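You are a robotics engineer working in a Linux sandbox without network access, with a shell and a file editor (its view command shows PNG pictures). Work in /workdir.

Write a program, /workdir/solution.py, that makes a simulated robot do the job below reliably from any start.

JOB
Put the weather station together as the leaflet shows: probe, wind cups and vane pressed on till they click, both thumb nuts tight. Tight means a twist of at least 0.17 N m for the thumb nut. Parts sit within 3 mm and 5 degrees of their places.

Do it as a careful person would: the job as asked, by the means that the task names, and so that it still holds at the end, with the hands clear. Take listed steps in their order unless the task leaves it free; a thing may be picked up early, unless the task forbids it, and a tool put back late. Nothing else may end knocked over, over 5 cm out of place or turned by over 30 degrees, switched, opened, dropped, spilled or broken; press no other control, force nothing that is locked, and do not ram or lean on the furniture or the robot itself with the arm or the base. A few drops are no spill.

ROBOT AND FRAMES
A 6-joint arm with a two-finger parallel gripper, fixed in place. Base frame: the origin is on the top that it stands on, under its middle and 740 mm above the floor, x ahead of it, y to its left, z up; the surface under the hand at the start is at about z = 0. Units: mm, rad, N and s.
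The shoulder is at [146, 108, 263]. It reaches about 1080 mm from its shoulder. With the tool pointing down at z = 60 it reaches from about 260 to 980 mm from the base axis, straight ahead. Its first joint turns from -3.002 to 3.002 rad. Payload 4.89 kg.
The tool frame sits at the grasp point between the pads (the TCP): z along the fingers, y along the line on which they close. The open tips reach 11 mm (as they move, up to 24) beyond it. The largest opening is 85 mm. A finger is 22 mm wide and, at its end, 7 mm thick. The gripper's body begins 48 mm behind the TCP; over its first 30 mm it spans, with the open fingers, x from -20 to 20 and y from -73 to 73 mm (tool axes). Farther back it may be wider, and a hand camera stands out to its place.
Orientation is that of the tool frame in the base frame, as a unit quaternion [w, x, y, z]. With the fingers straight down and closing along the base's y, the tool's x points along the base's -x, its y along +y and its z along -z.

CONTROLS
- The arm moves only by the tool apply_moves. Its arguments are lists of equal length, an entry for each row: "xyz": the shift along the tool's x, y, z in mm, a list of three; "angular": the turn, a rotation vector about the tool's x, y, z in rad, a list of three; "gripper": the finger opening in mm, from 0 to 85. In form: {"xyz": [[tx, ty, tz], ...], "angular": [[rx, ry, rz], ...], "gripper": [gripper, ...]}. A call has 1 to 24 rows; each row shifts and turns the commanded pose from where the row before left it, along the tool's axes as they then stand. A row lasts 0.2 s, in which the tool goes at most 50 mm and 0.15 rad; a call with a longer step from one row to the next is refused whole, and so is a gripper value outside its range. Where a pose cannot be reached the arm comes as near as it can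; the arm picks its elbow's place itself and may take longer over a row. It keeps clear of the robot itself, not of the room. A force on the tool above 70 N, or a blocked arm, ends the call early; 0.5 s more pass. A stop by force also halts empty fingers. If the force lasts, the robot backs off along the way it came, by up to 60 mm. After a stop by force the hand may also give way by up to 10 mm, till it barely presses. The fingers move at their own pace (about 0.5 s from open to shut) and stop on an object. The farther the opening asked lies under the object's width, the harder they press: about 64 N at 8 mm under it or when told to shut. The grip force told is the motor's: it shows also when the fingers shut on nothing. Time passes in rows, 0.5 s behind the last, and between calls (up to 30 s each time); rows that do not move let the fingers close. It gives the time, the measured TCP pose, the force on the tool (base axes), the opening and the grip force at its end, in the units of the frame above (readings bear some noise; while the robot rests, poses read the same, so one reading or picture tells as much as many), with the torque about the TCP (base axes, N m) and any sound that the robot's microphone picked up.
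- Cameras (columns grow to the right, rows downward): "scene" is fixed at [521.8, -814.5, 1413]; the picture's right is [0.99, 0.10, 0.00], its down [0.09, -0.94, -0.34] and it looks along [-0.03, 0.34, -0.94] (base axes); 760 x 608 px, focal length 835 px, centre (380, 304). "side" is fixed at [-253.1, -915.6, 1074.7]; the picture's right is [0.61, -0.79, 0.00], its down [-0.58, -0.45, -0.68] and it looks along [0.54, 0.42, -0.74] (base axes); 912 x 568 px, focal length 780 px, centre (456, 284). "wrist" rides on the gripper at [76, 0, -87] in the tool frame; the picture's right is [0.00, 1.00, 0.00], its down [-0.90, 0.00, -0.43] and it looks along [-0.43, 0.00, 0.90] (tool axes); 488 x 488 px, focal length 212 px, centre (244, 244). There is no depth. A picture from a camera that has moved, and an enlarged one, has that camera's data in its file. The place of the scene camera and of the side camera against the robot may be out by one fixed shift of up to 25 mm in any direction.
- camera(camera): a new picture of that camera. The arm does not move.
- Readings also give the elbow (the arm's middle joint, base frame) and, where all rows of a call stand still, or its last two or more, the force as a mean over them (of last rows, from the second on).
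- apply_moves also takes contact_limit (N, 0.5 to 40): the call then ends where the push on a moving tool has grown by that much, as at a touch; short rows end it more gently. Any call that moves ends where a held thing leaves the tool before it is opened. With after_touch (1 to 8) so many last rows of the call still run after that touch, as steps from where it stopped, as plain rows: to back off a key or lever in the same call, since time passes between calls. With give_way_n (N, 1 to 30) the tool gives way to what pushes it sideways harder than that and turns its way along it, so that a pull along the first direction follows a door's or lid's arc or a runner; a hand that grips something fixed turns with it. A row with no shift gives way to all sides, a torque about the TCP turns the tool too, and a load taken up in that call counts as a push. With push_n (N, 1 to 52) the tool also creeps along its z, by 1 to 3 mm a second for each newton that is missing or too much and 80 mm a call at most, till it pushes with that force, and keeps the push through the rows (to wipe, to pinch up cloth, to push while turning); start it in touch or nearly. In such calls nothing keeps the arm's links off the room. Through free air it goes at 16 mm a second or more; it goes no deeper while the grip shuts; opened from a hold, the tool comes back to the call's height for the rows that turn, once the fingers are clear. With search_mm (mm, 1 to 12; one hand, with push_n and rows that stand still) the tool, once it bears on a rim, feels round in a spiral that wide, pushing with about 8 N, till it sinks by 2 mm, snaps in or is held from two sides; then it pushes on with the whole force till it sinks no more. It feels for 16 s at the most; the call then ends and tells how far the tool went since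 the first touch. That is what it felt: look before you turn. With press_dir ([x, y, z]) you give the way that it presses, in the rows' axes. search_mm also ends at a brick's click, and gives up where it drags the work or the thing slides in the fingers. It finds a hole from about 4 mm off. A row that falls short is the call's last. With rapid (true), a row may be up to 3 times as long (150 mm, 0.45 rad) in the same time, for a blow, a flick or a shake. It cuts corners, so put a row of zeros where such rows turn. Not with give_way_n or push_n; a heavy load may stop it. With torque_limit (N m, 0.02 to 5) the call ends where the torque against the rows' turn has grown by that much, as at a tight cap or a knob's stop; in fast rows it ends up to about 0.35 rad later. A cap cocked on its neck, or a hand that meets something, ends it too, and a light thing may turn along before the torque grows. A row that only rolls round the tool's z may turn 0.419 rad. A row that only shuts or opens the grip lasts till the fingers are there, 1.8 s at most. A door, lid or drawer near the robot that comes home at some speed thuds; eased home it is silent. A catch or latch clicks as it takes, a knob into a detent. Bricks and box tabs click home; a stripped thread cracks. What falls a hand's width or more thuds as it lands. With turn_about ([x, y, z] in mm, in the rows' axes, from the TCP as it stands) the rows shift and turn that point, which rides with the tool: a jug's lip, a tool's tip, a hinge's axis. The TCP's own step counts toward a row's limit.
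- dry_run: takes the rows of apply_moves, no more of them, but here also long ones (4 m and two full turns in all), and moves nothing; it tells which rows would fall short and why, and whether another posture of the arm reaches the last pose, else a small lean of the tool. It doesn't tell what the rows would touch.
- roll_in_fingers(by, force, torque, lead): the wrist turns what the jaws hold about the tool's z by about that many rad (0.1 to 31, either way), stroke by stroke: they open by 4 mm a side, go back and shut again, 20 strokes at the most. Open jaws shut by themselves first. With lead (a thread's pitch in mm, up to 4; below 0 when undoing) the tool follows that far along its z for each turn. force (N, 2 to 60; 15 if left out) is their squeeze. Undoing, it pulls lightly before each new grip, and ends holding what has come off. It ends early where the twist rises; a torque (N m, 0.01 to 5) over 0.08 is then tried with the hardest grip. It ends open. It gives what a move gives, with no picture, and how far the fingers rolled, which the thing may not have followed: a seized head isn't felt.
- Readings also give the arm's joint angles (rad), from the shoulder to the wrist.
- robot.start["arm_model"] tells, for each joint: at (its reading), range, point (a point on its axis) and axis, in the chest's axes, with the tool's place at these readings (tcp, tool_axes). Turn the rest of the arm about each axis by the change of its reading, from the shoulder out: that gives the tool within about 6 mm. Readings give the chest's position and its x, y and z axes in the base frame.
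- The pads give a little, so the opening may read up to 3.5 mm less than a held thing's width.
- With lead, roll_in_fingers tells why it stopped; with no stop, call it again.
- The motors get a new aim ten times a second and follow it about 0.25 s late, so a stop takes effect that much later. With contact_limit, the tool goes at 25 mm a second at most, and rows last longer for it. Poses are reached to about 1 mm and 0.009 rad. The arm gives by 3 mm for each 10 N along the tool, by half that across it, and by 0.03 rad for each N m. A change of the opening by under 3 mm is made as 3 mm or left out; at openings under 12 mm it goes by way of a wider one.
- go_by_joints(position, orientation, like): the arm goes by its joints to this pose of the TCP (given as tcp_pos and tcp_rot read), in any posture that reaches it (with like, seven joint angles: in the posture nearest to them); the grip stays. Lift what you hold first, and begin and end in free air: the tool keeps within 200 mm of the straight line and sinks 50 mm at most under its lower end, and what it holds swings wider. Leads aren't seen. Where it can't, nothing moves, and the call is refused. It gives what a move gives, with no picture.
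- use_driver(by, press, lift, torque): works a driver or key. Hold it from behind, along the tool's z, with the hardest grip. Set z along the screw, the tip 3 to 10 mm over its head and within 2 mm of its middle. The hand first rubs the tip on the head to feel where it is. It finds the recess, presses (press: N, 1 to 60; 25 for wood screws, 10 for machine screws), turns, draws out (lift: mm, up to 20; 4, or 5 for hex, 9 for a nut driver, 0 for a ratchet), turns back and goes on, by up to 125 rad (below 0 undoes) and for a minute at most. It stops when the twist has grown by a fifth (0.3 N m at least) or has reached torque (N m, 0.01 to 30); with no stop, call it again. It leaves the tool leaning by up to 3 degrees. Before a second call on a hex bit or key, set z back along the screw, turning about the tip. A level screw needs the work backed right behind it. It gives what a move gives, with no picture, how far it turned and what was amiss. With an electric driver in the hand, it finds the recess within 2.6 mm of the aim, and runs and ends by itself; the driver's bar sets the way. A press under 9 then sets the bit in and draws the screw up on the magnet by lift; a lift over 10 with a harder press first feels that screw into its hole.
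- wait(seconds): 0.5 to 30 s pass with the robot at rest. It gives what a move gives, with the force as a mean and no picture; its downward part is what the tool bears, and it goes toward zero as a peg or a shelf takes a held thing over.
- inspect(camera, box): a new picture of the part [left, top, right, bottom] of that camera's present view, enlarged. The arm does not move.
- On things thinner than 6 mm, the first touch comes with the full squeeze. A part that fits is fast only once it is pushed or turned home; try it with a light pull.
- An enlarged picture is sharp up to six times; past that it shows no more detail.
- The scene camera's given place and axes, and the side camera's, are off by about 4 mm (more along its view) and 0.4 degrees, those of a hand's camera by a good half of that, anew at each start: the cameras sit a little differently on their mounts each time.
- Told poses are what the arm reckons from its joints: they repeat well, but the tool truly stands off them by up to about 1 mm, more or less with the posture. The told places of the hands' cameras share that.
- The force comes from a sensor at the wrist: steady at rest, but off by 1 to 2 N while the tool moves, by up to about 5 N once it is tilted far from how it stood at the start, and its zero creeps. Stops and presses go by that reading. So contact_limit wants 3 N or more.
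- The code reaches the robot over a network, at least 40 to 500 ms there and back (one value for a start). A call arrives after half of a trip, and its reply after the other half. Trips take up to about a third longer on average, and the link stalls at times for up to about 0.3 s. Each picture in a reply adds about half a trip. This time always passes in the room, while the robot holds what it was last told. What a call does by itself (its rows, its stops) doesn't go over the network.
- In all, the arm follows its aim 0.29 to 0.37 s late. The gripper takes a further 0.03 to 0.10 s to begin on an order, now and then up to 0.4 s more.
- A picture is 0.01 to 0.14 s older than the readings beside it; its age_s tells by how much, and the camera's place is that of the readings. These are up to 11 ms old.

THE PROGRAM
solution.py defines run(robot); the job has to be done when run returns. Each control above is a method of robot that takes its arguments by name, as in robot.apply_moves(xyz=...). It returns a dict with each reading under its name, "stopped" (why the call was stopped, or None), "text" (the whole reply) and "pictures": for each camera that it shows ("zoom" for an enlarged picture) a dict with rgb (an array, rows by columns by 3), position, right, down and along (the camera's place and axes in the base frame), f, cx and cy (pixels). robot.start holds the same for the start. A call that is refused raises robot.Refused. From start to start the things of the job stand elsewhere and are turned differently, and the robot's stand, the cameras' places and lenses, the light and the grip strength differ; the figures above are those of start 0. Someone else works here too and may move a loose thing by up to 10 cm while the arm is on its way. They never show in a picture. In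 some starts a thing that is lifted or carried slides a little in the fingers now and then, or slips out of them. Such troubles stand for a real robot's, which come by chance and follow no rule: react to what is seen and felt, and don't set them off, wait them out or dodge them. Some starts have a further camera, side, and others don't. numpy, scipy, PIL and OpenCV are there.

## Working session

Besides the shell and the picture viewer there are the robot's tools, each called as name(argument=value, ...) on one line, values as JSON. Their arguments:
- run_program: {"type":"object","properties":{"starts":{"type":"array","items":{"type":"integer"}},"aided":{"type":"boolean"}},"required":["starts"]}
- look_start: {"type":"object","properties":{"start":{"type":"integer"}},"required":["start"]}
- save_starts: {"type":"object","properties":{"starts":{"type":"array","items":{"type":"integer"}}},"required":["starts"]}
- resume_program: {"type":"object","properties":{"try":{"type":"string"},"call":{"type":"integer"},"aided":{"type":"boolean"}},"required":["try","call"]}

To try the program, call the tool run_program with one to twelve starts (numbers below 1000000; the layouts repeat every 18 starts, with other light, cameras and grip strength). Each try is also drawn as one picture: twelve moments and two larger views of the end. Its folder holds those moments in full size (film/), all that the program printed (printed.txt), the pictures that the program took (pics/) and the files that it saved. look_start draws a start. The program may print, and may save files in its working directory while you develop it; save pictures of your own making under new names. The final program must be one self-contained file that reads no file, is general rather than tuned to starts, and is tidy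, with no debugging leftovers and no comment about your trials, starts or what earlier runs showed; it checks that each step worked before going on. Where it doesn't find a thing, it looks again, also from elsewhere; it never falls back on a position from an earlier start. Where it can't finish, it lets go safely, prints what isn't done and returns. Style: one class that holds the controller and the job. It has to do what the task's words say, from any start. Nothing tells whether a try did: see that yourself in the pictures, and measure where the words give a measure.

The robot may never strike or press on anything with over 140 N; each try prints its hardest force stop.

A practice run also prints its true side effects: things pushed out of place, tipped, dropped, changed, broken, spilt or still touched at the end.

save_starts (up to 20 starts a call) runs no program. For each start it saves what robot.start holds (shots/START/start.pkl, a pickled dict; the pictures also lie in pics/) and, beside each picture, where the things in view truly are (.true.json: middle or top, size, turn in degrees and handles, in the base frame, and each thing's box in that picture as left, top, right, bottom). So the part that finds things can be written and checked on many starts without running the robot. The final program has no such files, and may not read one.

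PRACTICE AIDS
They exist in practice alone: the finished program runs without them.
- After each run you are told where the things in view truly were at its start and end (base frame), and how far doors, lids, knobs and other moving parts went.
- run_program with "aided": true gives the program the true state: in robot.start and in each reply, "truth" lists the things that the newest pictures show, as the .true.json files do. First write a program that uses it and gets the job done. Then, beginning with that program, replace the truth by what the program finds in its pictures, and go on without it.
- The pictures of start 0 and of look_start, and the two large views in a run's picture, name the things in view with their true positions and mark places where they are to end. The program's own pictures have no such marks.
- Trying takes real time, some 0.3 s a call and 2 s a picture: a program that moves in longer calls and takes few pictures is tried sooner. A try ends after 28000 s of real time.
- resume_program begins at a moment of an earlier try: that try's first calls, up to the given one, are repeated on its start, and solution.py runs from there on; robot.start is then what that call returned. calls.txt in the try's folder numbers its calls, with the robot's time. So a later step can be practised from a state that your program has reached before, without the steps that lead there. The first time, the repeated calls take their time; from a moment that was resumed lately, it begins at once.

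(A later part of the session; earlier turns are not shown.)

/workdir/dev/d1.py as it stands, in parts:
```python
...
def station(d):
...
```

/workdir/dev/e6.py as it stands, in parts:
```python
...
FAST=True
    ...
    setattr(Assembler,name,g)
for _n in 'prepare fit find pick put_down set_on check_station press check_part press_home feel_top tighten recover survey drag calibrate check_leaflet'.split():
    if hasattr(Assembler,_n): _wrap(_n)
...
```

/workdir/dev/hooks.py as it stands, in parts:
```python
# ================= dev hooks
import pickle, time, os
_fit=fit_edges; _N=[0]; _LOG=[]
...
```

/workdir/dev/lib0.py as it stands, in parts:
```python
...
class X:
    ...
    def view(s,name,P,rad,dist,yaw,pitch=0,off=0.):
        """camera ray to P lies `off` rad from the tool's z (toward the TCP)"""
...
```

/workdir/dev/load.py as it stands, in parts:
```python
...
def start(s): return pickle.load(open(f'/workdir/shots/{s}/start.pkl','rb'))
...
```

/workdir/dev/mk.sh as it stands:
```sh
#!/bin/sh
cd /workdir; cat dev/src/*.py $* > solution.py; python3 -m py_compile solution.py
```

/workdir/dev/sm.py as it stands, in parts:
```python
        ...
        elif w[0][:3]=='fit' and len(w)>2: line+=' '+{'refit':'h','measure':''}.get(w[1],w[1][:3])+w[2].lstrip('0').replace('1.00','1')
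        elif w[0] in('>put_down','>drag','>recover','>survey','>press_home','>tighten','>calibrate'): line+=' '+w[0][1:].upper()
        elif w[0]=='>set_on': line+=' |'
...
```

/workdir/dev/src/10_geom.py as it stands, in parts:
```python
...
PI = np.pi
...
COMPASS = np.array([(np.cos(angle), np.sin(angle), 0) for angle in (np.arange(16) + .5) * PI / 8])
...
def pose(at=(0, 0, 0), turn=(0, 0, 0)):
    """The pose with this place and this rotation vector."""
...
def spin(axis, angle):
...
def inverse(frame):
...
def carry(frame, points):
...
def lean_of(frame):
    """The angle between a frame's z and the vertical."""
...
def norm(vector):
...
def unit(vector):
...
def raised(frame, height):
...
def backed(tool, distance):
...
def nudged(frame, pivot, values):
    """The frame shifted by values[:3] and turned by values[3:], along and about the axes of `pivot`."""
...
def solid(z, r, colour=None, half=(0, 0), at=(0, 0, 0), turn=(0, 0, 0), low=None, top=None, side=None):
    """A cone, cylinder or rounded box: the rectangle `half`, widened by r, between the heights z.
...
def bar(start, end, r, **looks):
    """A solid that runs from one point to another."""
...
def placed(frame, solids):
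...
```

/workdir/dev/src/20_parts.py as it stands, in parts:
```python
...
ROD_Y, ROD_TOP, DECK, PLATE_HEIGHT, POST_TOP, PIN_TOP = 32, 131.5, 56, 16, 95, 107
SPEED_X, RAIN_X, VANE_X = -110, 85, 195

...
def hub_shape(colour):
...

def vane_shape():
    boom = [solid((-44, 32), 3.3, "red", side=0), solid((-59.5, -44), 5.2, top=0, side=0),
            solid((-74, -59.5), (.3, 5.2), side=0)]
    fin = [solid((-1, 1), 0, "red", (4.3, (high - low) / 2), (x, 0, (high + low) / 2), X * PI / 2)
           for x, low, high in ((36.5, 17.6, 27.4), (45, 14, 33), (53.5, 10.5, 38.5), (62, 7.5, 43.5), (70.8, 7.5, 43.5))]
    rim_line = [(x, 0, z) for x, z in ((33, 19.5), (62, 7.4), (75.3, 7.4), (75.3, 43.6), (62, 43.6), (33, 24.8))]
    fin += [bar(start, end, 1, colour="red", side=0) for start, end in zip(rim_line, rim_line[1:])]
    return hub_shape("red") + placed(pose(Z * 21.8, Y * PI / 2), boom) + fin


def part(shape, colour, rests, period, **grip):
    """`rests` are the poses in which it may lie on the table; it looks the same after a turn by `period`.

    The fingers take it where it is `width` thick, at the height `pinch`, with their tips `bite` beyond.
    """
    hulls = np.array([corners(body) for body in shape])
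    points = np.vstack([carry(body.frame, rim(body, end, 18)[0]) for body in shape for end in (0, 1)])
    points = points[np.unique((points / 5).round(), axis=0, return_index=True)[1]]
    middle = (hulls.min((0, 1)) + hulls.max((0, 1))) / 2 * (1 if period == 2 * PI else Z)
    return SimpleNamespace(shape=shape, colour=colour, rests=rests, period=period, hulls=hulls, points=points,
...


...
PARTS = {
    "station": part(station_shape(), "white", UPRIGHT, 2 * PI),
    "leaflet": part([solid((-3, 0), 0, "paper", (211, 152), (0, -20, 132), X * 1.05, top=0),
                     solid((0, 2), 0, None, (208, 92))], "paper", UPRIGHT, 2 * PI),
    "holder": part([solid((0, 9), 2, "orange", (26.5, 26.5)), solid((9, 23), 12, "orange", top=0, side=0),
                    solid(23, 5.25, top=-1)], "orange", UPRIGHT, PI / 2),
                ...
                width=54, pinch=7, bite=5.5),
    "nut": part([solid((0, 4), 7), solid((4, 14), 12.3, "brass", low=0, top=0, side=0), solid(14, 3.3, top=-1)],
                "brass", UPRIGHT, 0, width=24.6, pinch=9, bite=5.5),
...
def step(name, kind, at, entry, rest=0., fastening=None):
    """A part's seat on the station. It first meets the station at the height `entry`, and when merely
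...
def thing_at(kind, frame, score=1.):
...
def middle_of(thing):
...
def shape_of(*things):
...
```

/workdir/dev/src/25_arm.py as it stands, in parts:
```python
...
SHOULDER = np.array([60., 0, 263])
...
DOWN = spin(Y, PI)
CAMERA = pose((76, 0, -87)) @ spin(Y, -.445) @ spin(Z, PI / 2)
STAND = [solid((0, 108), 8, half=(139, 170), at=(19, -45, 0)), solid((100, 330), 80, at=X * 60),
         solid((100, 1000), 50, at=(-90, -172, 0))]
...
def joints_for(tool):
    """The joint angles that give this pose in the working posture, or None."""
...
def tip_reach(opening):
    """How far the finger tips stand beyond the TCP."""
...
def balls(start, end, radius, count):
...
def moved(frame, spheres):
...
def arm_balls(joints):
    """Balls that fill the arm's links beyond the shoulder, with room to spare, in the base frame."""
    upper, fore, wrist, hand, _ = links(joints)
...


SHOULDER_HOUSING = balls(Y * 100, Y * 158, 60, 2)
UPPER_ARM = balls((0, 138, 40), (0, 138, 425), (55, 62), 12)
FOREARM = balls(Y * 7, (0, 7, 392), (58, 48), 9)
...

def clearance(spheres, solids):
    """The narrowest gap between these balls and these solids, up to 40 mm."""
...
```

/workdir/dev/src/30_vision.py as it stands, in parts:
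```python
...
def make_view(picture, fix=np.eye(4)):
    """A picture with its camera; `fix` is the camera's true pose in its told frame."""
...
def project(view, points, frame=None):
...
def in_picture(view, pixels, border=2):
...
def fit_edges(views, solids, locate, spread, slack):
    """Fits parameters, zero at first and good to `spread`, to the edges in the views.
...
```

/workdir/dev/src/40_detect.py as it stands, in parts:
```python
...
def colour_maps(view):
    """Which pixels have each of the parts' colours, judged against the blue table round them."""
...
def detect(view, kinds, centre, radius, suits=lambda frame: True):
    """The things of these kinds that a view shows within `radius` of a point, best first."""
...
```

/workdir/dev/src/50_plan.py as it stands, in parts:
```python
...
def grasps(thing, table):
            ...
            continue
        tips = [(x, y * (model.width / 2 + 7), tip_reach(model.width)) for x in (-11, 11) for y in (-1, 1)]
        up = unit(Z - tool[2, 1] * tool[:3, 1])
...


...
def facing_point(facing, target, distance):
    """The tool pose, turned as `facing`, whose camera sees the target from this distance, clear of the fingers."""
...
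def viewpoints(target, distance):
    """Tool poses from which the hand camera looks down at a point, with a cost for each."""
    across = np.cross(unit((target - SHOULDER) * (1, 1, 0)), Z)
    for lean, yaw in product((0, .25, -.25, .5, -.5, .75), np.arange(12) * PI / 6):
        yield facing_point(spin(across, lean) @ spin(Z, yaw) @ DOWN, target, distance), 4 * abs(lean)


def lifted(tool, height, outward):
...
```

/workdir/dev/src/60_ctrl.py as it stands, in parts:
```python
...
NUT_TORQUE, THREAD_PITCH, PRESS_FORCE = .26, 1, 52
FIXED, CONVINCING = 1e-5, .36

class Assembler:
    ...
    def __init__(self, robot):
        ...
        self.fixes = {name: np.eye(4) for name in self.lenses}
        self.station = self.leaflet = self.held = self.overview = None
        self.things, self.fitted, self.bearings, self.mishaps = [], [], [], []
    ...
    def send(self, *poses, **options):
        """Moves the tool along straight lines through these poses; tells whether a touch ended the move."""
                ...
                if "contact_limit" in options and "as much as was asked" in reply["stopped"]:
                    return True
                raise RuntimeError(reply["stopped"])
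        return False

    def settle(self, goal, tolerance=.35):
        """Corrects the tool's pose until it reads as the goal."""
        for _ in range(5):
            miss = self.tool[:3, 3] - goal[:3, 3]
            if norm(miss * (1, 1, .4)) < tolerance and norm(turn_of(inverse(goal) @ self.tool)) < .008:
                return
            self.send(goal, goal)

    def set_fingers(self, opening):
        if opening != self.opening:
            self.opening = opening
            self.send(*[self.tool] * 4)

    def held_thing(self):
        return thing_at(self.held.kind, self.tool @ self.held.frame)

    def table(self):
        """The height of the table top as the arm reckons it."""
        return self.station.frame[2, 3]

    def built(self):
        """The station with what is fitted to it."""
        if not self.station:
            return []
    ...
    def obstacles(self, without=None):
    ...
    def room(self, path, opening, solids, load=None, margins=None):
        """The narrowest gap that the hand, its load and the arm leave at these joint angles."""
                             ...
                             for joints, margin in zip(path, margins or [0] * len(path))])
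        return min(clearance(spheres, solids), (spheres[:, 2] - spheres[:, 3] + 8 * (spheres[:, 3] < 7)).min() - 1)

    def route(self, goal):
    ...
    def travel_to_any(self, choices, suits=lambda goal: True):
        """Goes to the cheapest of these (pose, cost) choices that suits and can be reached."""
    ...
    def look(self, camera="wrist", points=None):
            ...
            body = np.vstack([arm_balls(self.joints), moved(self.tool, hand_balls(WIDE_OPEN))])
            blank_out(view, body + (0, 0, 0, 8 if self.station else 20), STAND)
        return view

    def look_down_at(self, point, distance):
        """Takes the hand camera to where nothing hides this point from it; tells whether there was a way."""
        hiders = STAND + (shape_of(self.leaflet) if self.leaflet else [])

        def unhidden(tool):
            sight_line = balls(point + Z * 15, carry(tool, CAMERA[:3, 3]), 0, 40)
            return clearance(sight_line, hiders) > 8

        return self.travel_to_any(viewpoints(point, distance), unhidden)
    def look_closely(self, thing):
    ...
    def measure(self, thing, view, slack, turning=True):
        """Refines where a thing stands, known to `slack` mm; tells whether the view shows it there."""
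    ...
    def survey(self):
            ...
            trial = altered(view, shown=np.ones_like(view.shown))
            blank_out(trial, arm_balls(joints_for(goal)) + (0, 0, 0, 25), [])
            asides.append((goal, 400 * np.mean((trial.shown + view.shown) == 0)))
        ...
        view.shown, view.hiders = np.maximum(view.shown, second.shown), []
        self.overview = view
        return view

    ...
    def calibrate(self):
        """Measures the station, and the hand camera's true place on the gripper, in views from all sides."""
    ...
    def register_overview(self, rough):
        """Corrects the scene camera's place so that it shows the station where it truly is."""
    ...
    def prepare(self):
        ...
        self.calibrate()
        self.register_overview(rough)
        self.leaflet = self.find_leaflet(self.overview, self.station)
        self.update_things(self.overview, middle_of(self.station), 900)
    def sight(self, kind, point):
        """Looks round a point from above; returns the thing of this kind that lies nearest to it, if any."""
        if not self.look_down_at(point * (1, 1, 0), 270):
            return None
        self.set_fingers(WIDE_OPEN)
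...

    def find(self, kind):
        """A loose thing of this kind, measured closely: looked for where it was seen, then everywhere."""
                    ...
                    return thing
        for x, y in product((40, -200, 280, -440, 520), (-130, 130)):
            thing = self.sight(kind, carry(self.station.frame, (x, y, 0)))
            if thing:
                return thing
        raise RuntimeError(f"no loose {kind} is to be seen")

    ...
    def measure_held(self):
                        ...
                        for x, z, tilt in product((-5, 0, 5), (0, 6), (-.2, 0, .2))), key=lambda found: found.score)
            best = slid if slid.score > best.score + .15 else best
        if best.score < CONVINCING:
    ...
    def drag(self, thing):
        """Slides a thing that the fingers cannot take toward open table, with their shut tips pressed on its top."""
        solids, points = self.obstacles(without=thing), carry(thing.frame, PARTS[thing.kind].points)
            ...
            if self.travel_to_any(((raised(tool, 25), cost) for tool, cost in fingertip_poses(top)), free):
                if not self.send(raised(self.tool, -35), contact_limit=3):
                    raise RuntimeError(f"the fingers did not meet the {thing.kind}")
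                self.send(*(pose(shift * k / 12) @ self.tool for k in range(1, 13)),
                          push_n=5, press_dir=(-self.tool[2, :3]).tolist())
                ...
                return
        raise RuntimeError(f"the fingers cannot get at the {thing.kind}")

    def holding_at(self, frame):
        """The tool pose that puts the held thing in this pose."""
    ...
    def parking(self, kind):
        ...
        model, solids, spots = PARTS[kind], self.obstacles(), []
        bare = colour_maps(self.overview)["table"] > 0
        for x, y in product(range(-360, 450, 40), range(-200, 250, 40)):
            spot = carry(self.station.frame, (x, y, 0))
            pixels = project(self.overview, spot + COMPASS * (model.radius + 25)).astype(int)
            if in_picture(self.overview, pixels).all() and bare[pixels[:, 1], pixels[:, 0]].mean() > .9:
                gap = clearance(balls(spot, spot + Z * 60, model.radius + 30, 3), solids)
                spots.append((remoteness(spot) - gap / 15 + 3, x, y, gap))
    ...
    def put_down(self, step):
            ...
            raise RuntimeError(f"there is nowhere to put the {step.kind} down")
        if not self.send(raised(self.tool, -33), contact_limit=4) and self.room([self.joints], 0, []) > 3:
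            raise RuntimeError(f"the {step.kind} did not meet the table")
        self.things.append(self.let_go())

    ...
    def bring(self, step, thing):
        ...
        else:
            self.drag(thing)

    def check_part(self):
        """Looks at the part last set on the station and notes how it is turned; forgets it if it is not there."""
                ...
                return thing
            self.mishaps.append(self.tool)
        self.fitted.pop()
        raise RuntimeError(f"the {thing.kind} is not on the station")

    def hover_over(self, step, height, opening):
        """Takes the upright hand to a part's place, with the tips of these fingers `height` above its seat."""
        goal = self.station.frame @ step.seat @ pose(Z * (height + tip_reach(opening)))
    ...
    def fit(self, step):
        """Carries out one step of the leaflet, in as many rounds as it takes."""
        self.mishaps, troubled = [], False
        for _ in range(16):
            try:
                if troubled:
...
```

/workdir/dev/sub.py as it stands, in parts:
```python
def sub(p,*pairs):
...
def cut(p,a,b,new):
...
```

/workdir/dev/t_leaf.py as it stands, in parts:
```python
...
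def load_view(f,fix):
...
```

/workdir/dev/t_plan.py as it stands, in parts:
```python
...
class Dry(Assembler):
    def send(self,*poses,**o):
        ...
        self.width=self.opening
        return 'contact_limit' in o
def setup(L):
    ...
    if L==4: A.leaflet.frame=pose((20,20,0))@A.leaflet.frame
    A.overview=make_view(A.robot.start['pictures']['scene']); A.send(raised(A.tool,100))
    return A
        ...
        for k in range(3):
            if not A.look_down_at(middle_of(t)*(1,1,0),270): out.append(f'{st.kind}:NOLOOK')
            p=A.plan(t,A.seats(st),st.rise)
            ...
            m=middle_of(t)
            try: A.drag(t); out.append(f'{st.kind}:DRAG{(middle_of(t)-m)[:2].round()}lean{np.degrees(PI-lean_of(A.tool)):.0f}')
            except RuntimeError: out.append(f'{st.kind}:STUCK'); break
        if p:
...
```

View /workdir/dev/view/a.png

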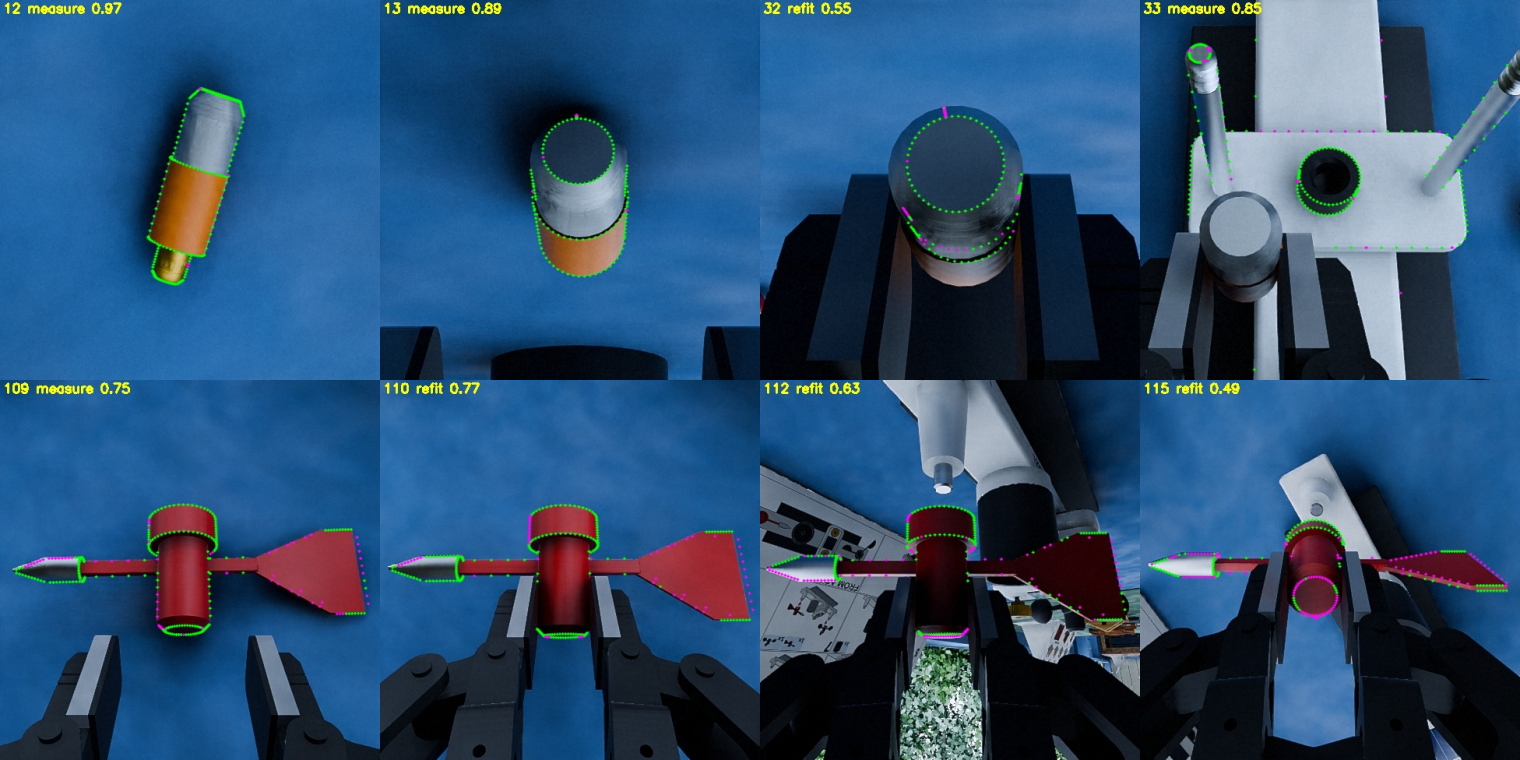

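```bash
cd /workdir && cat dev/t_leaf.py | head -20; grep -n "" runs/024_start69/calls.txt | sed -n 380,392p | cut -c1-100; ls runs/024_start69/pics | grep png | tail -14 | tr '\n' ' '
```

```text
exec(open('/workdir/dev/load.py').read())
from PIL import Image
def load_view(f,fix):
    d=json.load(open(f)); d['rgb']=np.array(Image.open(f[:-5]+'.png')); return make_view(d,fix)
if __name__=='__main__':
  T={55:(516,-421,-177),57:(282,339,42),62:(303,371,52)}
  ims=[]
  for s in (55,57,62):
    S=pickle.load(open(f'runs/021_start{s}/state_s0.pkl','rb')); x,y,a=T[s]; F=pose((x,y,0),Z*np.radians(a))
    views=[S['overview']]
    for f in sorted(glob.glob(f'runs/021_start{s}/pics/*wrist.json'))[1:12]:
        v=load_view(f,S['fixes']['wrist']); v.hiders=placed(v.told@inverse(S['mount']),hand_shape(85))
        if len(visible_edges(v,PARTS['leaflet'].shape,F).points)>14: views.append(v)
    def loc(v,seen):
        M=np.eye(4); M[1,2]=.06+v[3]; M[2,2]=1+v[4]; M[0,0]=1+v[5]
        return F@pose((v[0],v[1],0),Z*v[2])@M,seen.frame
    v,sh=fit_edges(views,PARTS['leaflet'].shape[:1],loc,(5,5,.02,.05,.02,.01),10); print(s,len(views),v.round(3),sh)
    ims.append(overlay(views[0],PARTS['leaflet'].shape[:1],loc(v,views[0])[0])); ims.append(overlay(views[-1],PARTS['leaflet'].shape[:1],loc(v,views[0])[0]))
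  # fin outline
  S=pickle.load(open(f'runs/021_start62/state_s0.pkl','rb'))
380:380 724.7 s apply_moves
381:381 726.7 s apply_moves
382:382 727.0 s camera
383:383 729.3 s inspect
384:384 732.3 s apply_moves
385:385 735.5 s apply_moves
386:386 735.9 s inspect
387:387 737.3 s apply_moves
388:388 739.0 s apply_moves
389:389 740.6 s apply_moves
390:390 742.0 s apply_moves
391:391 743.2 s apply_moves
392:392 745.2 s apply_moves
425_wrist.png 428_wrist.png 429_zoom.png 432_zoom.png 441_zoom.png 445_zoom.png 447_zoom.png 453_zoom.png 456_zoom.png 469_zoom.png 471_zoom.png 473_zoom.png 485_zoom.png 504_zoom.png 
```

```bash
cd /workdir && cat > /tmp/q.py <<'E'
exec(open('/workdir/dev/t_leaf.py').read().split("if __name__")[0])
S=pickle.load(open('runs/024_start69/state_s9.pkl','rb')); fix=S['fixes']['wrist']
d='runs/024_start69/pics/'
w=load_view(d+'428_wrist.json',fix); t=detect(w,['vane'],np.array([361,-70,0]),100)[0]
vs=[load_view(d+n+'_zoom.json',fix) for n in ('429','432')]
sh=PARTS['vane'].shape; F=t.frame; P=pose(middle_of(t))
v,s=fit_edges(vs,sh,lambda v,seen:(nudged(F,P,v),seen.frame),(3,3,1,.04,.04,.05),3); F=nudged(F,P,v); print(v,s)
ims=[]
for vw in vs:
    v,s=fit_edges([vw],sh[:4],lambda v,seen:(nudged(F,P,v),seen.frame),(1,1,.2,.01,.01,.02),1); G=nudged(F,P,v); print(v.round(2),s)
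    xs=np.arange(-80,82,.1); zs=np.arange(54,-4,-.1); XX,ZZ=np.meshgrid(xs,zs)
    im=cv2.remap(vw.rgb,project(vw,carry(G,np.stack([XX,0*XX,ZZ],-1))).astype(np.float32),None,cv2.INTER_CUBIC)
    for x in range(-80,82,10): cv2.line(im,(int((x+80)*10),0),(int((x+80)*10),580),(255,255,0),1); cv2.putText(im,str(x),(int((x+80)*10)+2,12),0,.45,(255,255,0))
    for z in range(0,54,10): cv2.line(im,(0,int((54-z)*10)),(1620,int((54-z)*10)),(255,255,0),1); cv2.putText(im,str(z),(2,int((54-z)*10)-2),0,.45,(255,255,0))
    ims.append(im)
cv2.imwrite('dev/view/a.png',np.vstack(ims)[...,::-1])
E
python3 /tmp/q.py
```

```text
[-1.81364245e+00 -5.82308591e-01  9.00626845e-01  1.28866135e-03
  2.14657701e-02 -2.50027141e-02] 0.693631669535284
[ 0.07  0.04 -0.07  0.   -0.   -0.  ] 0.8848484848484849
[-0.04 -0.17 -0.11  0.01 -0.01 -0.01] 0.9213483146067416
```

View /workdir/dev/view/a.png

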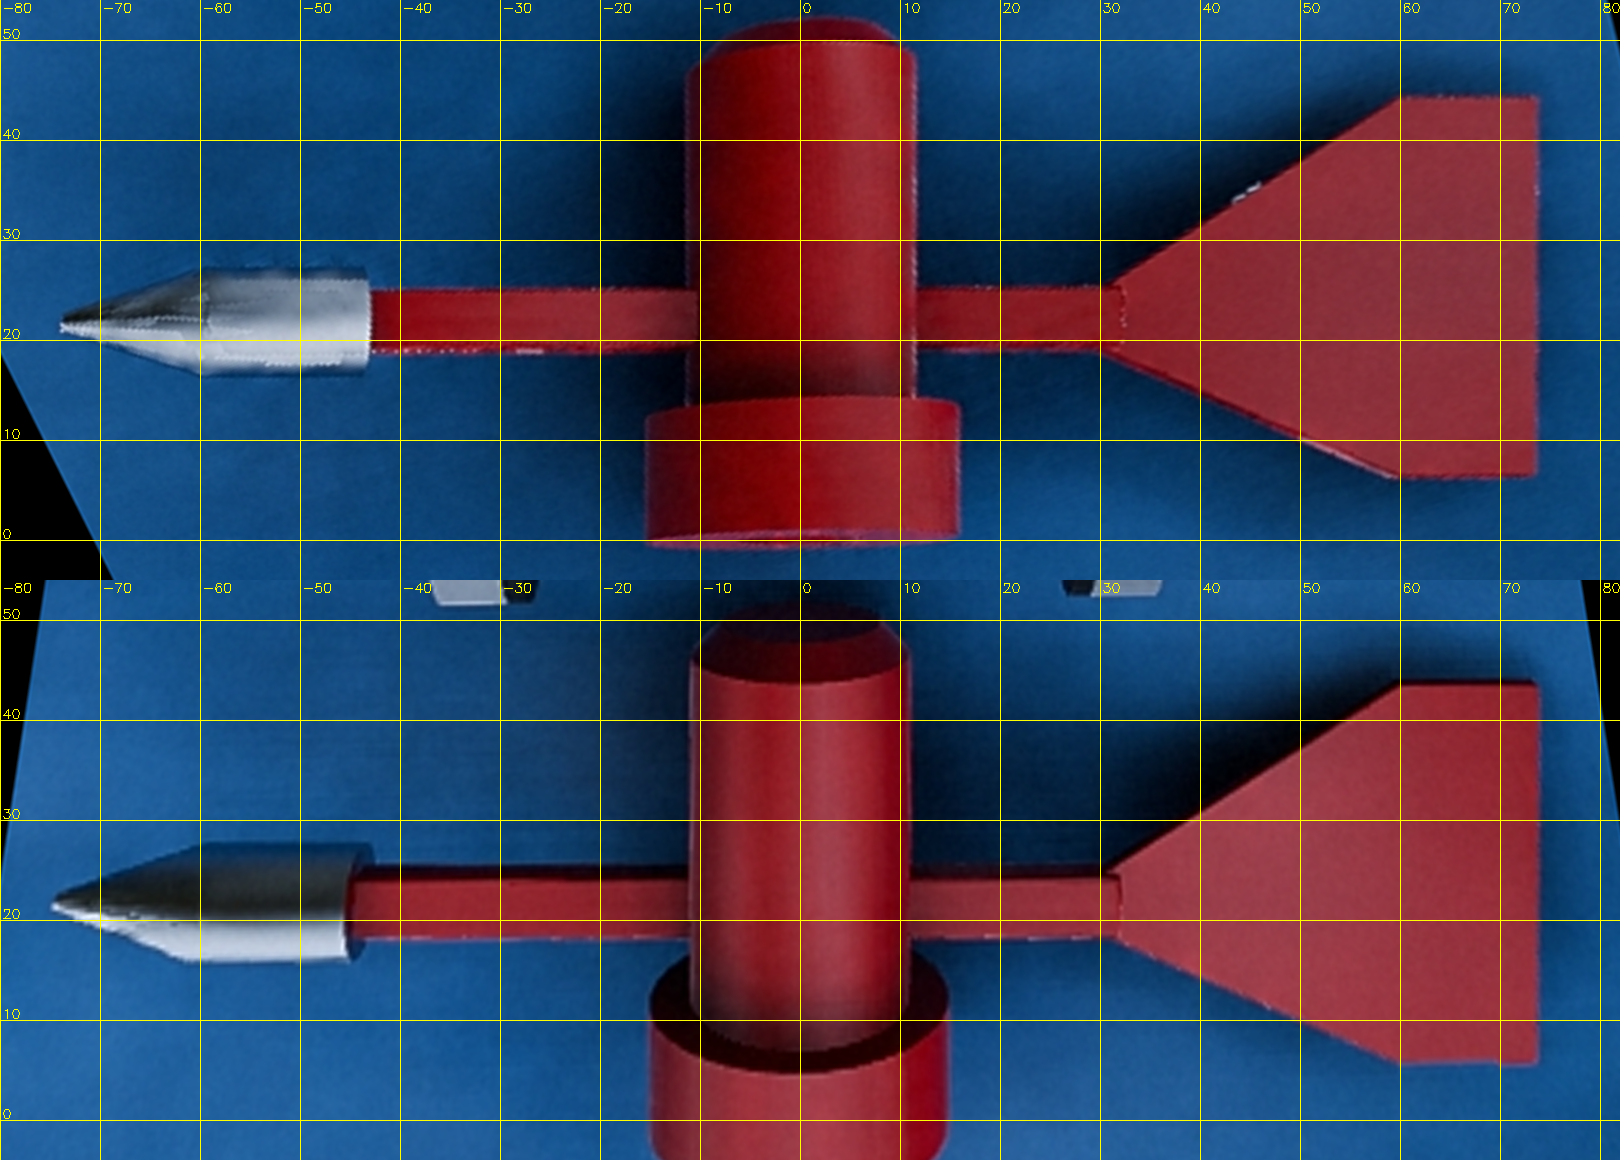

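```bash
cd /workdir
cat > /tmp/ed.py <<'E'
exec(open('/workdir/dev/sub.py').read())
cut('20_parts.py','def vane_shape','def part(','''def vane_shape():
    boom = [solid((-44, 32), 0, "red", (3, 3)), solid((-60, -44), 5.45, top=0, side=0), solid((-74.5, -60), (.3, 5.45), side=0)]
    fin = [solid((-1, 1), 0, "red", (4.3, (high - low) / 2), (x, 0, (high + low) / 2), X * PI / 2)
           for x, low, high in ((35, 17.4, 27.6), (43.5, 13.8, 33), (52, 10.2, 38.4), (60.5, 7, 43), (69, 6.6, 43.4))]
    rim_line = [(x, 0, z) for x, z in ((32, 19.2), (60.2, 7), (72.9, 7), (72.9, 43), (60.3, 43), (32, 25.1))]
    fin += [bar(start, end, 1, colour="red", side=0) for start, end in zip(rim_line, rim_line[1:])]
    return hub_shape("red") + placed(pose(Z * 22, Y * PI / 2), boom) + fin


''')
sub('20_parts.py',('solid(14, 3.3, top=-1)','solid(14, 3.3, top=0)'),
('SPEED_X, RAIN_X, VANE_X = -110, 85, 195','SPEED_X, RAIN_X, VANE_X, BEAM_WIDTH = -110, 85, 195, 43.8'))
cut('25_arm.py','UPPER_ARM = ','def clearance','''UPPER_ARM = np.vstack([balls((0, 138, 40), (0, 138, 400), 53, 13), balls((0, 147, 425), (0, 27, 425), 59, 4)])
FOREARM = balls((0, 7, 30), (0, 7, 392), 43, 14)
WRIST = np.vstack([balls(Y * -147, Y * -7, 45, 6), balls(X * -10, X * 110, 45, 5)])
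FLANGE = balls(Z * 20, Z * -70, 46, 4)


''')
sub('25_arm.py','') if 0 else None
sub('25_arm.py',('"""Balls that fill the arm\'s links beyond the shoulder, with room to spare, in the base frame."""','"""Balls that fill the arm\'s links beyond the shoulder, in the base frame."""'))
sub('50_plan.py',('(model.width / 2 + 7), tip_reach','(model.width / 2 + 12), tip_reach'),
('''    """Tool poses from which the hand camera looks down at a point, with a cost for each."""
    across = np.cross(unit((target - SHOULDER) * (1, 1, 0)), Z)
    for lean, yaw in product((0, .25, -.25, .5, -.5, .75), np.arange(12) * PI / 6):
        yield facing_point(spin(across, lean) @ spin(Z, yaw) @ DOWN, target, distance), 4 * abs(lean)
''','''    """Tool poses from which the hand camera looks down at a point, with a cost for each."""
    across = np.cross(unit((target - SHOULDER) * (1, 1, 0)), Z)
    for lean in [across * angle for angle in (0, .25, -.25, .5, -.5, .75)] + [*COMPASS * .8]:
        for yaw in np.arange(12) * PI / 6:
            yield facing_point(pose(turn=lean) @ spin(Z, yaw) @ DOWN, target, distance), 4 * norm(lean)
'''))
F='60_ctrl.py'
sub(F,
('''        return min(clearance(spheres, solids), (spheres[:, 2] - spheres[:, 3] + 8 * (spheres[:, 3] < 7)).min() - 1)
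''','''        heights = spheres[:, 2] - spheres[:, 3] - self.table()
        return min(clearance(spheres, solids), heights[(spheres[:, 3] > 7) | (heights < 0)].min())
'''),
('return self.station.frame[2, 3]','return self.station.frame[2, 3] if self.station else 0'),
('(0, 0, 0, 8 if self.station else 20)','(0, 0, 0, 14 if self.station else 26)'),
('(0, 0, 0, 25), [])','(0, 0, 0, 30), [])'),
('''    def look_down_at(self, point, distance):
        """Takes the hand camera to where nothing hides this point from it; tells whether there was a way."""
        hiders = STAND + (shape_of(self.leaflet) if self.leaflet else [])

        def unhidden(tool):
            sight_line = balls(point + Z * 15, carry(tool, CAMERA[:3, 3]), 0, 40)
            return clearance(sight_line, hiders) > 8
''','''    def look_down_at(self, point, distance, past=()):
        """Takes the hand camera to where it sees a point past the stand, the leaflet and these things, if it can."""
        hiders = STAND + shape_of(*past, *([self.leaflet] if self.leaflet else []))

        def unhidden(tool):
            return clearance(balls(point, carry(tool, CAMERA[:3, 3]), (3, 30), 80), hiders) > 0
'''),
('''        if not self.look_down_at(point * (1, 1, 0), 270):
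''','''        if not self.look_down_at(np.append(point[:2], 8), 270, [self.station]):
'''),
('''        for x, y in product((40, -200, 280, -440, 520), (-130, 130)):
            thing = self.sight(kind, carry(self.station.frame, (x, y, 0)))
            if thing:
                return thing
''','''        beam_ends = carry(self.station.frame, [X * (SPEED_X - 16), X * (VANE_X + 16)])
        round_about = carry(self.station.frame, list(product((40, -200, 280, -440, 520), (-130, 130), [0])))
        for point in [*beam_ends, *(spot for spot in round_about if self.bare_table(spot, 90) > .3)]:
            thing = self.sight(kind, point)
            if thing:
                return thing
'''),
('''    def find(self, kind):''','''    def bare_table(self, point, radius):
        """What share of a ring round a point the scene camera has shown as bare table."""
        pixels = project(self.overview, point + COMPASS * radius).astype(int)
        pixels = pixels[in_picture(self.overview, pixels)]
        return self.overview.bare[pixels[:, 1], pixels[:, 0]].sum() / len(COMPASS)

    def find(self, kind):'''),
('''        self.overview = view
''','''        view.bare = colour_maps(view)["table"] > 0
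        self.overview = view
'''),
('''        bare = colour_maps(self.overview)["table"] > 0
''',''),
('''            pixels = project(self.overview, spot + COMPASS * (model.radius + 25)).astype(int)
            if in_picture(self.overview, pixels).all() and bare[pixels[:, 1], pixels[:, 0]].mean() > .9:
''','''            if self.bare_table(spot, model.radius + 25) > .9:
'''),
('best.score + .15 else best','best.score + .2 else best'),
('''        if not self.send(raised(self.tool, -33), contact_limit=4) and self.room([self.joints], 0, []) > 3:
            raise RuntimeError(f"the {step.kind} did not meet the table")
''','''        self.send(raised(self.tool, -33), contact_limit=4)
'''),
('''        """Slides a thing that the fingers cannot take toward open table, with their shut tips pressed on its top."""''',
 '''        """Slides a thing toward open table with the shut finger tips pressed on its top; tells whether there was a way."""'''),
('''                if not self.send(raised(self.tool, -35), contact_limit=3):
                    raise RuntimeError(f"the fingers did not meet the {thing.kind}")
''','''                if not (self.measure(thing, self.look_closely(thing), 3) and self.send(raised(self.tool, -35), contact_limit=3)):
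                    raise RuntimeError(f"the {thing.kind} is no longer where it was")
'''),
('''                return
        raise RuntimeError(f"the fingers cannot get at the {thing.kind}")
''','''                return True
        return False

    def uncover(self, thing):
        """Takes the station by its beam and slides it a little off a thing that lies under one of the beam's ends."""
        frame, (x, y, _) = self.station.frame, carry(inverse(self.station.frame), middle_of(thing))
        shift = frame[:3, 0] * STATION_SHIFT * np.sign(RAIN_X - x)
        outline_then = moved(pose(shift) @ frame, np.c_[PARTS["station"].points, np.zeros(len(PARTS["station"].points))])
        if (abs(y) > 50 or not SPEED_X - 60 < x < VANE_X + 60 or norm(frame[:3, 3] + shift - self.home) > STATION_SHIFT + 4
                or clearance(outline_then, shape_of(*self.things)) < 2):
            raise RuntimeError(f"the fingers cannot get at the {thing.kind}")
        opening, solids = BEAM_WIDTH + 16, self.obstacles()
        self.set_fingers(opening)
        grips = [frame @ pose((along, 0, 34 + tip_reach(opening)), Z * turn) @ spin(Y, lean) @ DOWN
                 for along, turn, lean in product((-60, 42.5, 145), (0, PI), (0, .25, -.25))]
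        if not self.travel_to_any(((backed(grip, 90), 0) for grip in grips), lambda goal: self.room(
                [joints_for(backed(goal, -depth)) for depth in range(0, 91, 15)], opening, solids) > 3):
            raise RuntimeError("the fingers cannot get at the station's beam")
        if self.send(backed(self.tool, -90), contact_limit=6):
            raise RuntimeError("the fingers met something on their way to the beam")
        self.set_fingers(0)
        self.send(*(pose(shift * k / 10) @ self.tool for k in range(1, 11)))
        self.station.frame = pose(shift) @ frame
        self.set_fingers(opening)
        self.send(backed(self.tool, 90))
        self.calibrate()
'''),
('''        else:
            self.drag(thing)
''','''        elif not self.drag(thing):
            self.uncover(thing)
'''),
('FIXED, CONVINCING = 1e-5, .36','FIXED, CONVINCING, STATION_SHIFT = 1e-5, .36, 42'),
('self.station = self.leaflet = self.held = self.overview = None','self.station = self.home = self.leaflet = self.held = self.overview = None'),
('''        self.register_overview(rough)
''','''        self.home = self.station.frame[:3, 3]
        self.register_overview(rough)
'''),
('''        self.mishaps, troubled = [], False
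        for _ in range(16):
''','''        self.mishaps, troubles, troubled = [], [], False
        for _ in range(20):
'''),
('''                self.mishaps.append(self.tool)
                troubled = True
''','''                self.mishaps.append(self.tool)
                troubles.append(str(error))
                troubled = True
                if troubles.count(str(error)) > 3:
                    break
'''),
)
E
python3 /tmp/ed.py; python3 - <<'E'
s=open('/workdir/dev/t_plan.py').read()
s=s.replace("    A.overview=make_view(A.robot.start['pictures']['scene']);","""    if L==9: A.things.append(thing_at('probe',pose((391,-43,7.5),Z*np.radians(32))@spin(X,PI/2)@pose(Z*-23)))
    A.home=A.station.frame[:3,3]; A.overview=make_view(A.robot.start['pictures']['scene']); A.overview.bare=colour_maps(A.overview)['table']>0;""")
s=s.replace("        return 'contact_limit' in o","        return o.get('contact_limit')==3\n    def measure(self,*a,**k): return True\n    def look_closely(self,t): pass\n    def calibrate(self): pass")
s=s.replace("A.look_down_at(middle_of(t)*(1,1,0),270): out.append(f'{st.kind}:NOLOOK')","A.look_down_at(np.append(middle_of(t)[:2],8),270,[A.station]): out.append(f'{st.kind}:NOLOOK')\n            if lean_of(A.tool)<2.5: out.append(f'{st.kind}:oblique')")
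s=s.replace("try: A.drag(t); out","try: (A.drag(t) or A.uncover(t) or out.append('UNCOVER')); out").replace("except RuntimeError: out.append(f'{st.kind}:STUCK')","except RuntimeError as e: out.append(f'{st.kind}:STUCK {e}')")
open('/workdir/dev/t_plan.py','w').write(s)
E
(timeout 550 python3 dev/t_plan.py "range(0,9)" > /tmp/p1.txt 2>&1 & timeout 550 python3 dev/t_plan.py "range(9,18)" > /tmp/p2.txt 2>&1; wait; cat /tmp/p1.txt /tmp/p2.txt)
```

```text
0 9s probe:53/37v vane:50/51v
1 8s probe:48/44^ vane:54/44v
2 7s probe:53/37v plate:DRAG[108. -72.]lean23 vane:32/75^
3 8s probe:41/51^ plate:18/18 vane:47/51v
4 11s probe:53/37v plate:12/12 wheel:12/12 vane:47/51v
5 10s probe:PARK vane:PARK
6 10s probe:54/37v plate:DRAG[ 25. 128.]lean11 lid:18/18 nut:25/25 vane:54/44v
7 8s probe:48/44v plate:12/12 wheel:12/12 vane:40/58^
8 7s probe:53/37v vane:44/58^
9 11s probe:oblique UNCOVER probe:DRAG[0. 0.]lean14 probe:53/37v plate:DRAG[128. -25.]lean34 lid:12/12 wheel:12/12 vane:54/44v
10 7s probe:PARK vane:40/58^
11 8s probe:53/37v plate:12/12 wheel:12/12 vane:57/44v
12 9s probe:53/37v plate:32/32 vane:54/44v
13 9s probe:53/44v plate:18/18 vane:24/90^
14 9s probe:48/44v vane:23/90^
15 9s probe:53/37v lid:DRAG[-25. 128.]lean11 vane:54/44v
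16 8s probe:41/51v plate:12/12 plate:12/12 wheel:12/12 vane:40/58v
17 7s probe:48/44v plate:25/25 lid:DRAG[  72. -108.]lean11 wheel:12/12 vane:11/90^
```

```bash
cd /workdir && sed -i 's/survey drag calibrate/survey drag uncover calibrate/' dev/e6.py && sed -i "s/'>put_down','>drag'/'>put_down','>uncover','>drag'/" dev/sm.py && sed -i 's/^import pickle, time, os/import pickle, time, os\nnp.set_printoptions(suppress=True)/' dev/hooks.py && dev/mk.sh dev/hooks.py dev/e6.py
```

```text
(no output)
```

run_program(starts=[81,74,77,71])

```text
start 81: the program ran to its end; ended at 479 s after 158 calls; force stops 0; side effects: none; picture: runs/025_start81/film.png
truly, at the start (base frame, mm): weather station base middle [511.0, 78.0, 66.0], turned 44.0 degrees; louver plate middle [196.0, -58.0, 8.0], turned 39.0 degrees; louver plate middle [483.0, -115.0, 8.0], turned -15.0 degrees; louver plate middle [178.0, -402.0, 8.0], turned 76.0 degrees; solar lid middle [220.0, -268.0, 9.0], turned 56.0 degrees; rain funnel middle [520.0, 279.0, 30.0], turned -23.0 degrees; temperature probe middle [391.0, -43.0, 8.0], turned -148.0 degrees; thumb nut middle [283.0, -222.0, 7.0], turned -144.0 degrees; thumb nut middle [367.0, 120.0, 7.0], turned -51.0 degrees; wind cup wheel middle [887.0, 329.0, 25.0], turned 22.0 degrees; wind vane middle [756.0, 412.0, 14.0], turned 12.0 degrees; weather station leaflet middle [276.0, 298.0, 133.0], turned 56.0 degrees
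truly, at the end (base frame, mm): weather station base middle [511.0, 78.0, 66.0], turned 44.0 degrees; louver plate middle [196.0, -58.0, 8.0], turned 39.0 degrees; louver plate middle [483.0, -115.0, 8.0], turned -15.0 degrees; louver plate middle [178.0, -402.0, 8.0], turned 76.0 degrees; solar lid middle [220.0, -268.0, 9.0], turned 56.0 degrees; rain funnel middle [520.0, 279.0, 30.0], turned -23.0 degrees; temperature probe middle [391.0, -43.0, 8.0], turned -148.0 degrees; thumb nut middle [283.0, -222.0, 7.0], turned -144.0 degrees; thumb nut middle [371.0, 119.0, 7.0], turned -52.0 degrees; wind cup wheel middle [887.0, 329.0, 25.0], turned 22.0 degrees; wind vane middle [756.0, 412.0, 14.0], turned 12.0 degrees
probe: no loose probe is to be seen
probe: no loose probe is to be seen
probe: no loose probe is to be seen
probe: no loose probe is to be seen
Stopped: the probe could not be fitted. Not done: probe, louver plate 1, louver plate 2, louver plate 3, solar lid, thumb nut 1, thumb nut 2, rain funnel, wind cups, wind vane.

start 74: the program ran to its end; ended at 602 s after 390 calls; force stops 1, the hardest at 70 N; side effects: none; picture: runs/025_start74/film.png
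truly, at the start (base frame, mm): weather station base middle [600.0, 122.0, 66.0], turned -136.0 degrees; louver plate middle [233.0, -118.0, 8.0], turned -47.0 degrees; louver plate middle [465.0, -98.0, 8.0], turned -110.0 degrees; louver plate middle [436.0, -232.0, 8.0], turned 8.0 degrees; solar lid middle [213.0, -297.0, 9.0], turned 15.0 degrees; rain funnel middle [571.0, 272.0, 30.0], turned -2.0 degrees; temperature probe middle [560.0, -70.0, 8.0], turned -99.0 degrees; thumb nut middle [438.0, 89.0, 7.0], turned -120.0 degrees; thumb nut middle [688.0, 37.0, 7.0], turned 0.0 degrees; wind cup wheel middle [871.0, 290.0, 25.0], turned -53.0 degrees; wind vane middle [796.0, 480.0, 14.0], turned 171.0 degrees; probe holder middle [361.0, -7.0, 12.0], turned 45.0 degrees; weather station leaflet middle [380.0, 412.0, 133.0], turned 58.0 degrees
truly, at the end (base frame, mm): weather station base middle [600.0, 122.0, 66.0], turned -136.0 degrees; louver plate middle [631.0, 151.0, 96.0], turned 44.0 degrees; louver plate middle [631.0, 151.0, 80.0], turned -136.0 degrees; louver plate middle [631.0, 151.0, 64.0], turned 44.0 degrees; solar lid middle [630.0, 151.0, 113.0], turned 44.0 degrees; rain funnel middle [569.0, 93.0, 94.0], turned -17.0 degrees; temperature probe middle [631.0, 151.0, 80.0], turned -136.0 degrees; thumb nut middle [653.0, 128.0, 133.0], turned -107.0 degrees; thumb nut middle [609.0, 174.0, 133.0], turned 14.0 degrees; wind cup wheel middle [723.0, 224.0, 120.0], turned -16.0 degrees; wind vane middle [490.0, 16.0, 120.0], turned -136.0 degrees; probe holder middle [361.0, -7.0, 12.0], turned 45.0 degrees
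louver plate 3: stopped in row 12: the force on the tool passed its limit at 70 N (the readings are from after the stop); the commanded pose is now the measured one
The weather station is assembled.

start 77: the program ran to its end; ended at 1062 s after 530 calls; force stops 0; side effects: none; picture: runs/025_start77/film.png
truly, at the start (base frame, mm): weather station base middle [300.0, -397.0, 66.0], turned 90.0 degrees; louver plate middle [164.0, -668.0, 8.0], turned 147.0 degrees; louver plate middle [414.0, -645.0, 8.0], turned -16.0 degrees; louver plate middle [410.0, -799.0, 8.0], turned -174.0 degrees; solar lid middle [299.0, -815.0, 9.0], turned -85.0 degrees; rain funnel middle [156.0, -335.0, 30.0], turned 26.0 degrees; temperature probe middle [369.0, -925.0, 8.0], turned -65.0 degrees; thumb nut middle [472.0, -492.0, 7.0], turned 178.0 degrees; thumb nut middle [385.0, -321.0, 7.0], turned -115.0 degrees; wind cup wheel middle [467.0, -149.0, 25.0], turned 41.0 degrees; wind vane middle [330.0, -81.0, 14.0], turned -94.0 degrees; weather station leaflet middle [-42.0, -435.0, 133.0], turned 79.0 degrees; probe holder middle [260.0, -650.0, 12.0], turned 90.0 degrees
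truly, at the end (base frame, mm): weather station base middle [300.0, -397.0, 66.0], turned 90.0 degrees; louver plate middle [300.0, -440.0, 80.0], turned -90.0 degrees; louver plate middle [301.0, -440.0, 64.0], turned 90.0 degrees; louver plate middle [300.0, -439.0, 96.0], turned -90.0 degrees; solar lid middle [301.0, -440.0, 113.0], turned -90.0 degrees; rain funnel middle [300.0, -355.0, 94.0], turned 57.0 degrees; temperature probe middle [300.0, -440.0, 80.0], turned 115.0 degrees; thumb nut middle [268.0, -440.0, 133.0], turned 147.0 degrees; thumb nut middle [332.0, -440.0, 133.0], turned -147.0 degrees; wind cup wheel middle [312.0, -557.0, 120.0], turned -30.0 degrees; wind vane middle [77.0, -821.0, 25.0], turned -151.0 degrees
wind vane: stopped in row 14: the held thing left the tool; the commanded pose is now the measured one
wind vane: no loose vane is to be seen
wind vane: no loose vane is to be seen
wind vane: no loose vane is to be seen
wind vane: no loose vane is to be seen
Stopped: the wind vane could not be fitted. Not done: wind vane.

start 71: the program ran to its end; ended at 648 s after 424 calls; force stops 0; side effects: none; picture: runs/025_start71/film.png
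truly, at the start (base frame, mm): weather station base middle [578.0, 155.0, 66.0], turned 50.0 degrees; louver plate middle [279.0, -91.0, 8.0], turned -52.0 degrees; louver plate middle [538.0, -57.0, 8.0], turned 119.0 degrees; louver plate middle [437.0, -167.0, 8.0], turned 147.0 degrees; solar lid middle [220.0, -235.0, 9.0], turned 141.0 degrees; rain funnel middle [789.0, 201.0, 30.0], turned 60.0 degrees; temperature probe middle [356.0, 73.0, 8.0], turned 115.0 degrees; thumb nut middle [453.0, 291.0, 7.0], turned 10.0 degrees; thumb nut middle [663.0, 96.0, 7.0], turned 41.0 degrees; wind cup wheel middle [870.0, 533.0, 25.0], turned -33.0 degrees; wind vane middle [811.0, 393.0, 14.0], turned 145.0 degrees; probe holder middle [361.0, -7.0, 12.0], turned 45.0 degrees
truly, at the end (base frame, mm): weather station base middle [578.0, 155.0, 66.0], turned 50.0 degrees; louver plate middle [551.0, 123.0, 96.0], turned 50.0 degrees; louver plate middle [550.0, 122.0, 64.0], turned 50.0 degrees; louver plate middle [550.0, 123.0, 80.0], turned -130.0 degrees; solar lid middle [550.0, 123.0, 113.0], turned -130.0 degrees; rain funnel middle [606.0, 188.0, 94.0], turned 50.0 degrees; temperature probe middle [550.0, 122.0, 80.0], turned -161.0 degrees; thumb nut middle [526.0, 143.0, 133.0], turned 0.0 degrees; thumb nut middle [575.0, 102.0, 133.0], turned 0.0 degrees; wind cup wheel middle [466.0, 41.0, 120.0], turned 170.0 degrees; wind vane middle [676.0, 272.0, 120.0], turned 49.0 degrees; weather station leaflet middle [347.0, 410.0, 133.0], turned 50.0 degrees
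The weather station is assembled.
```

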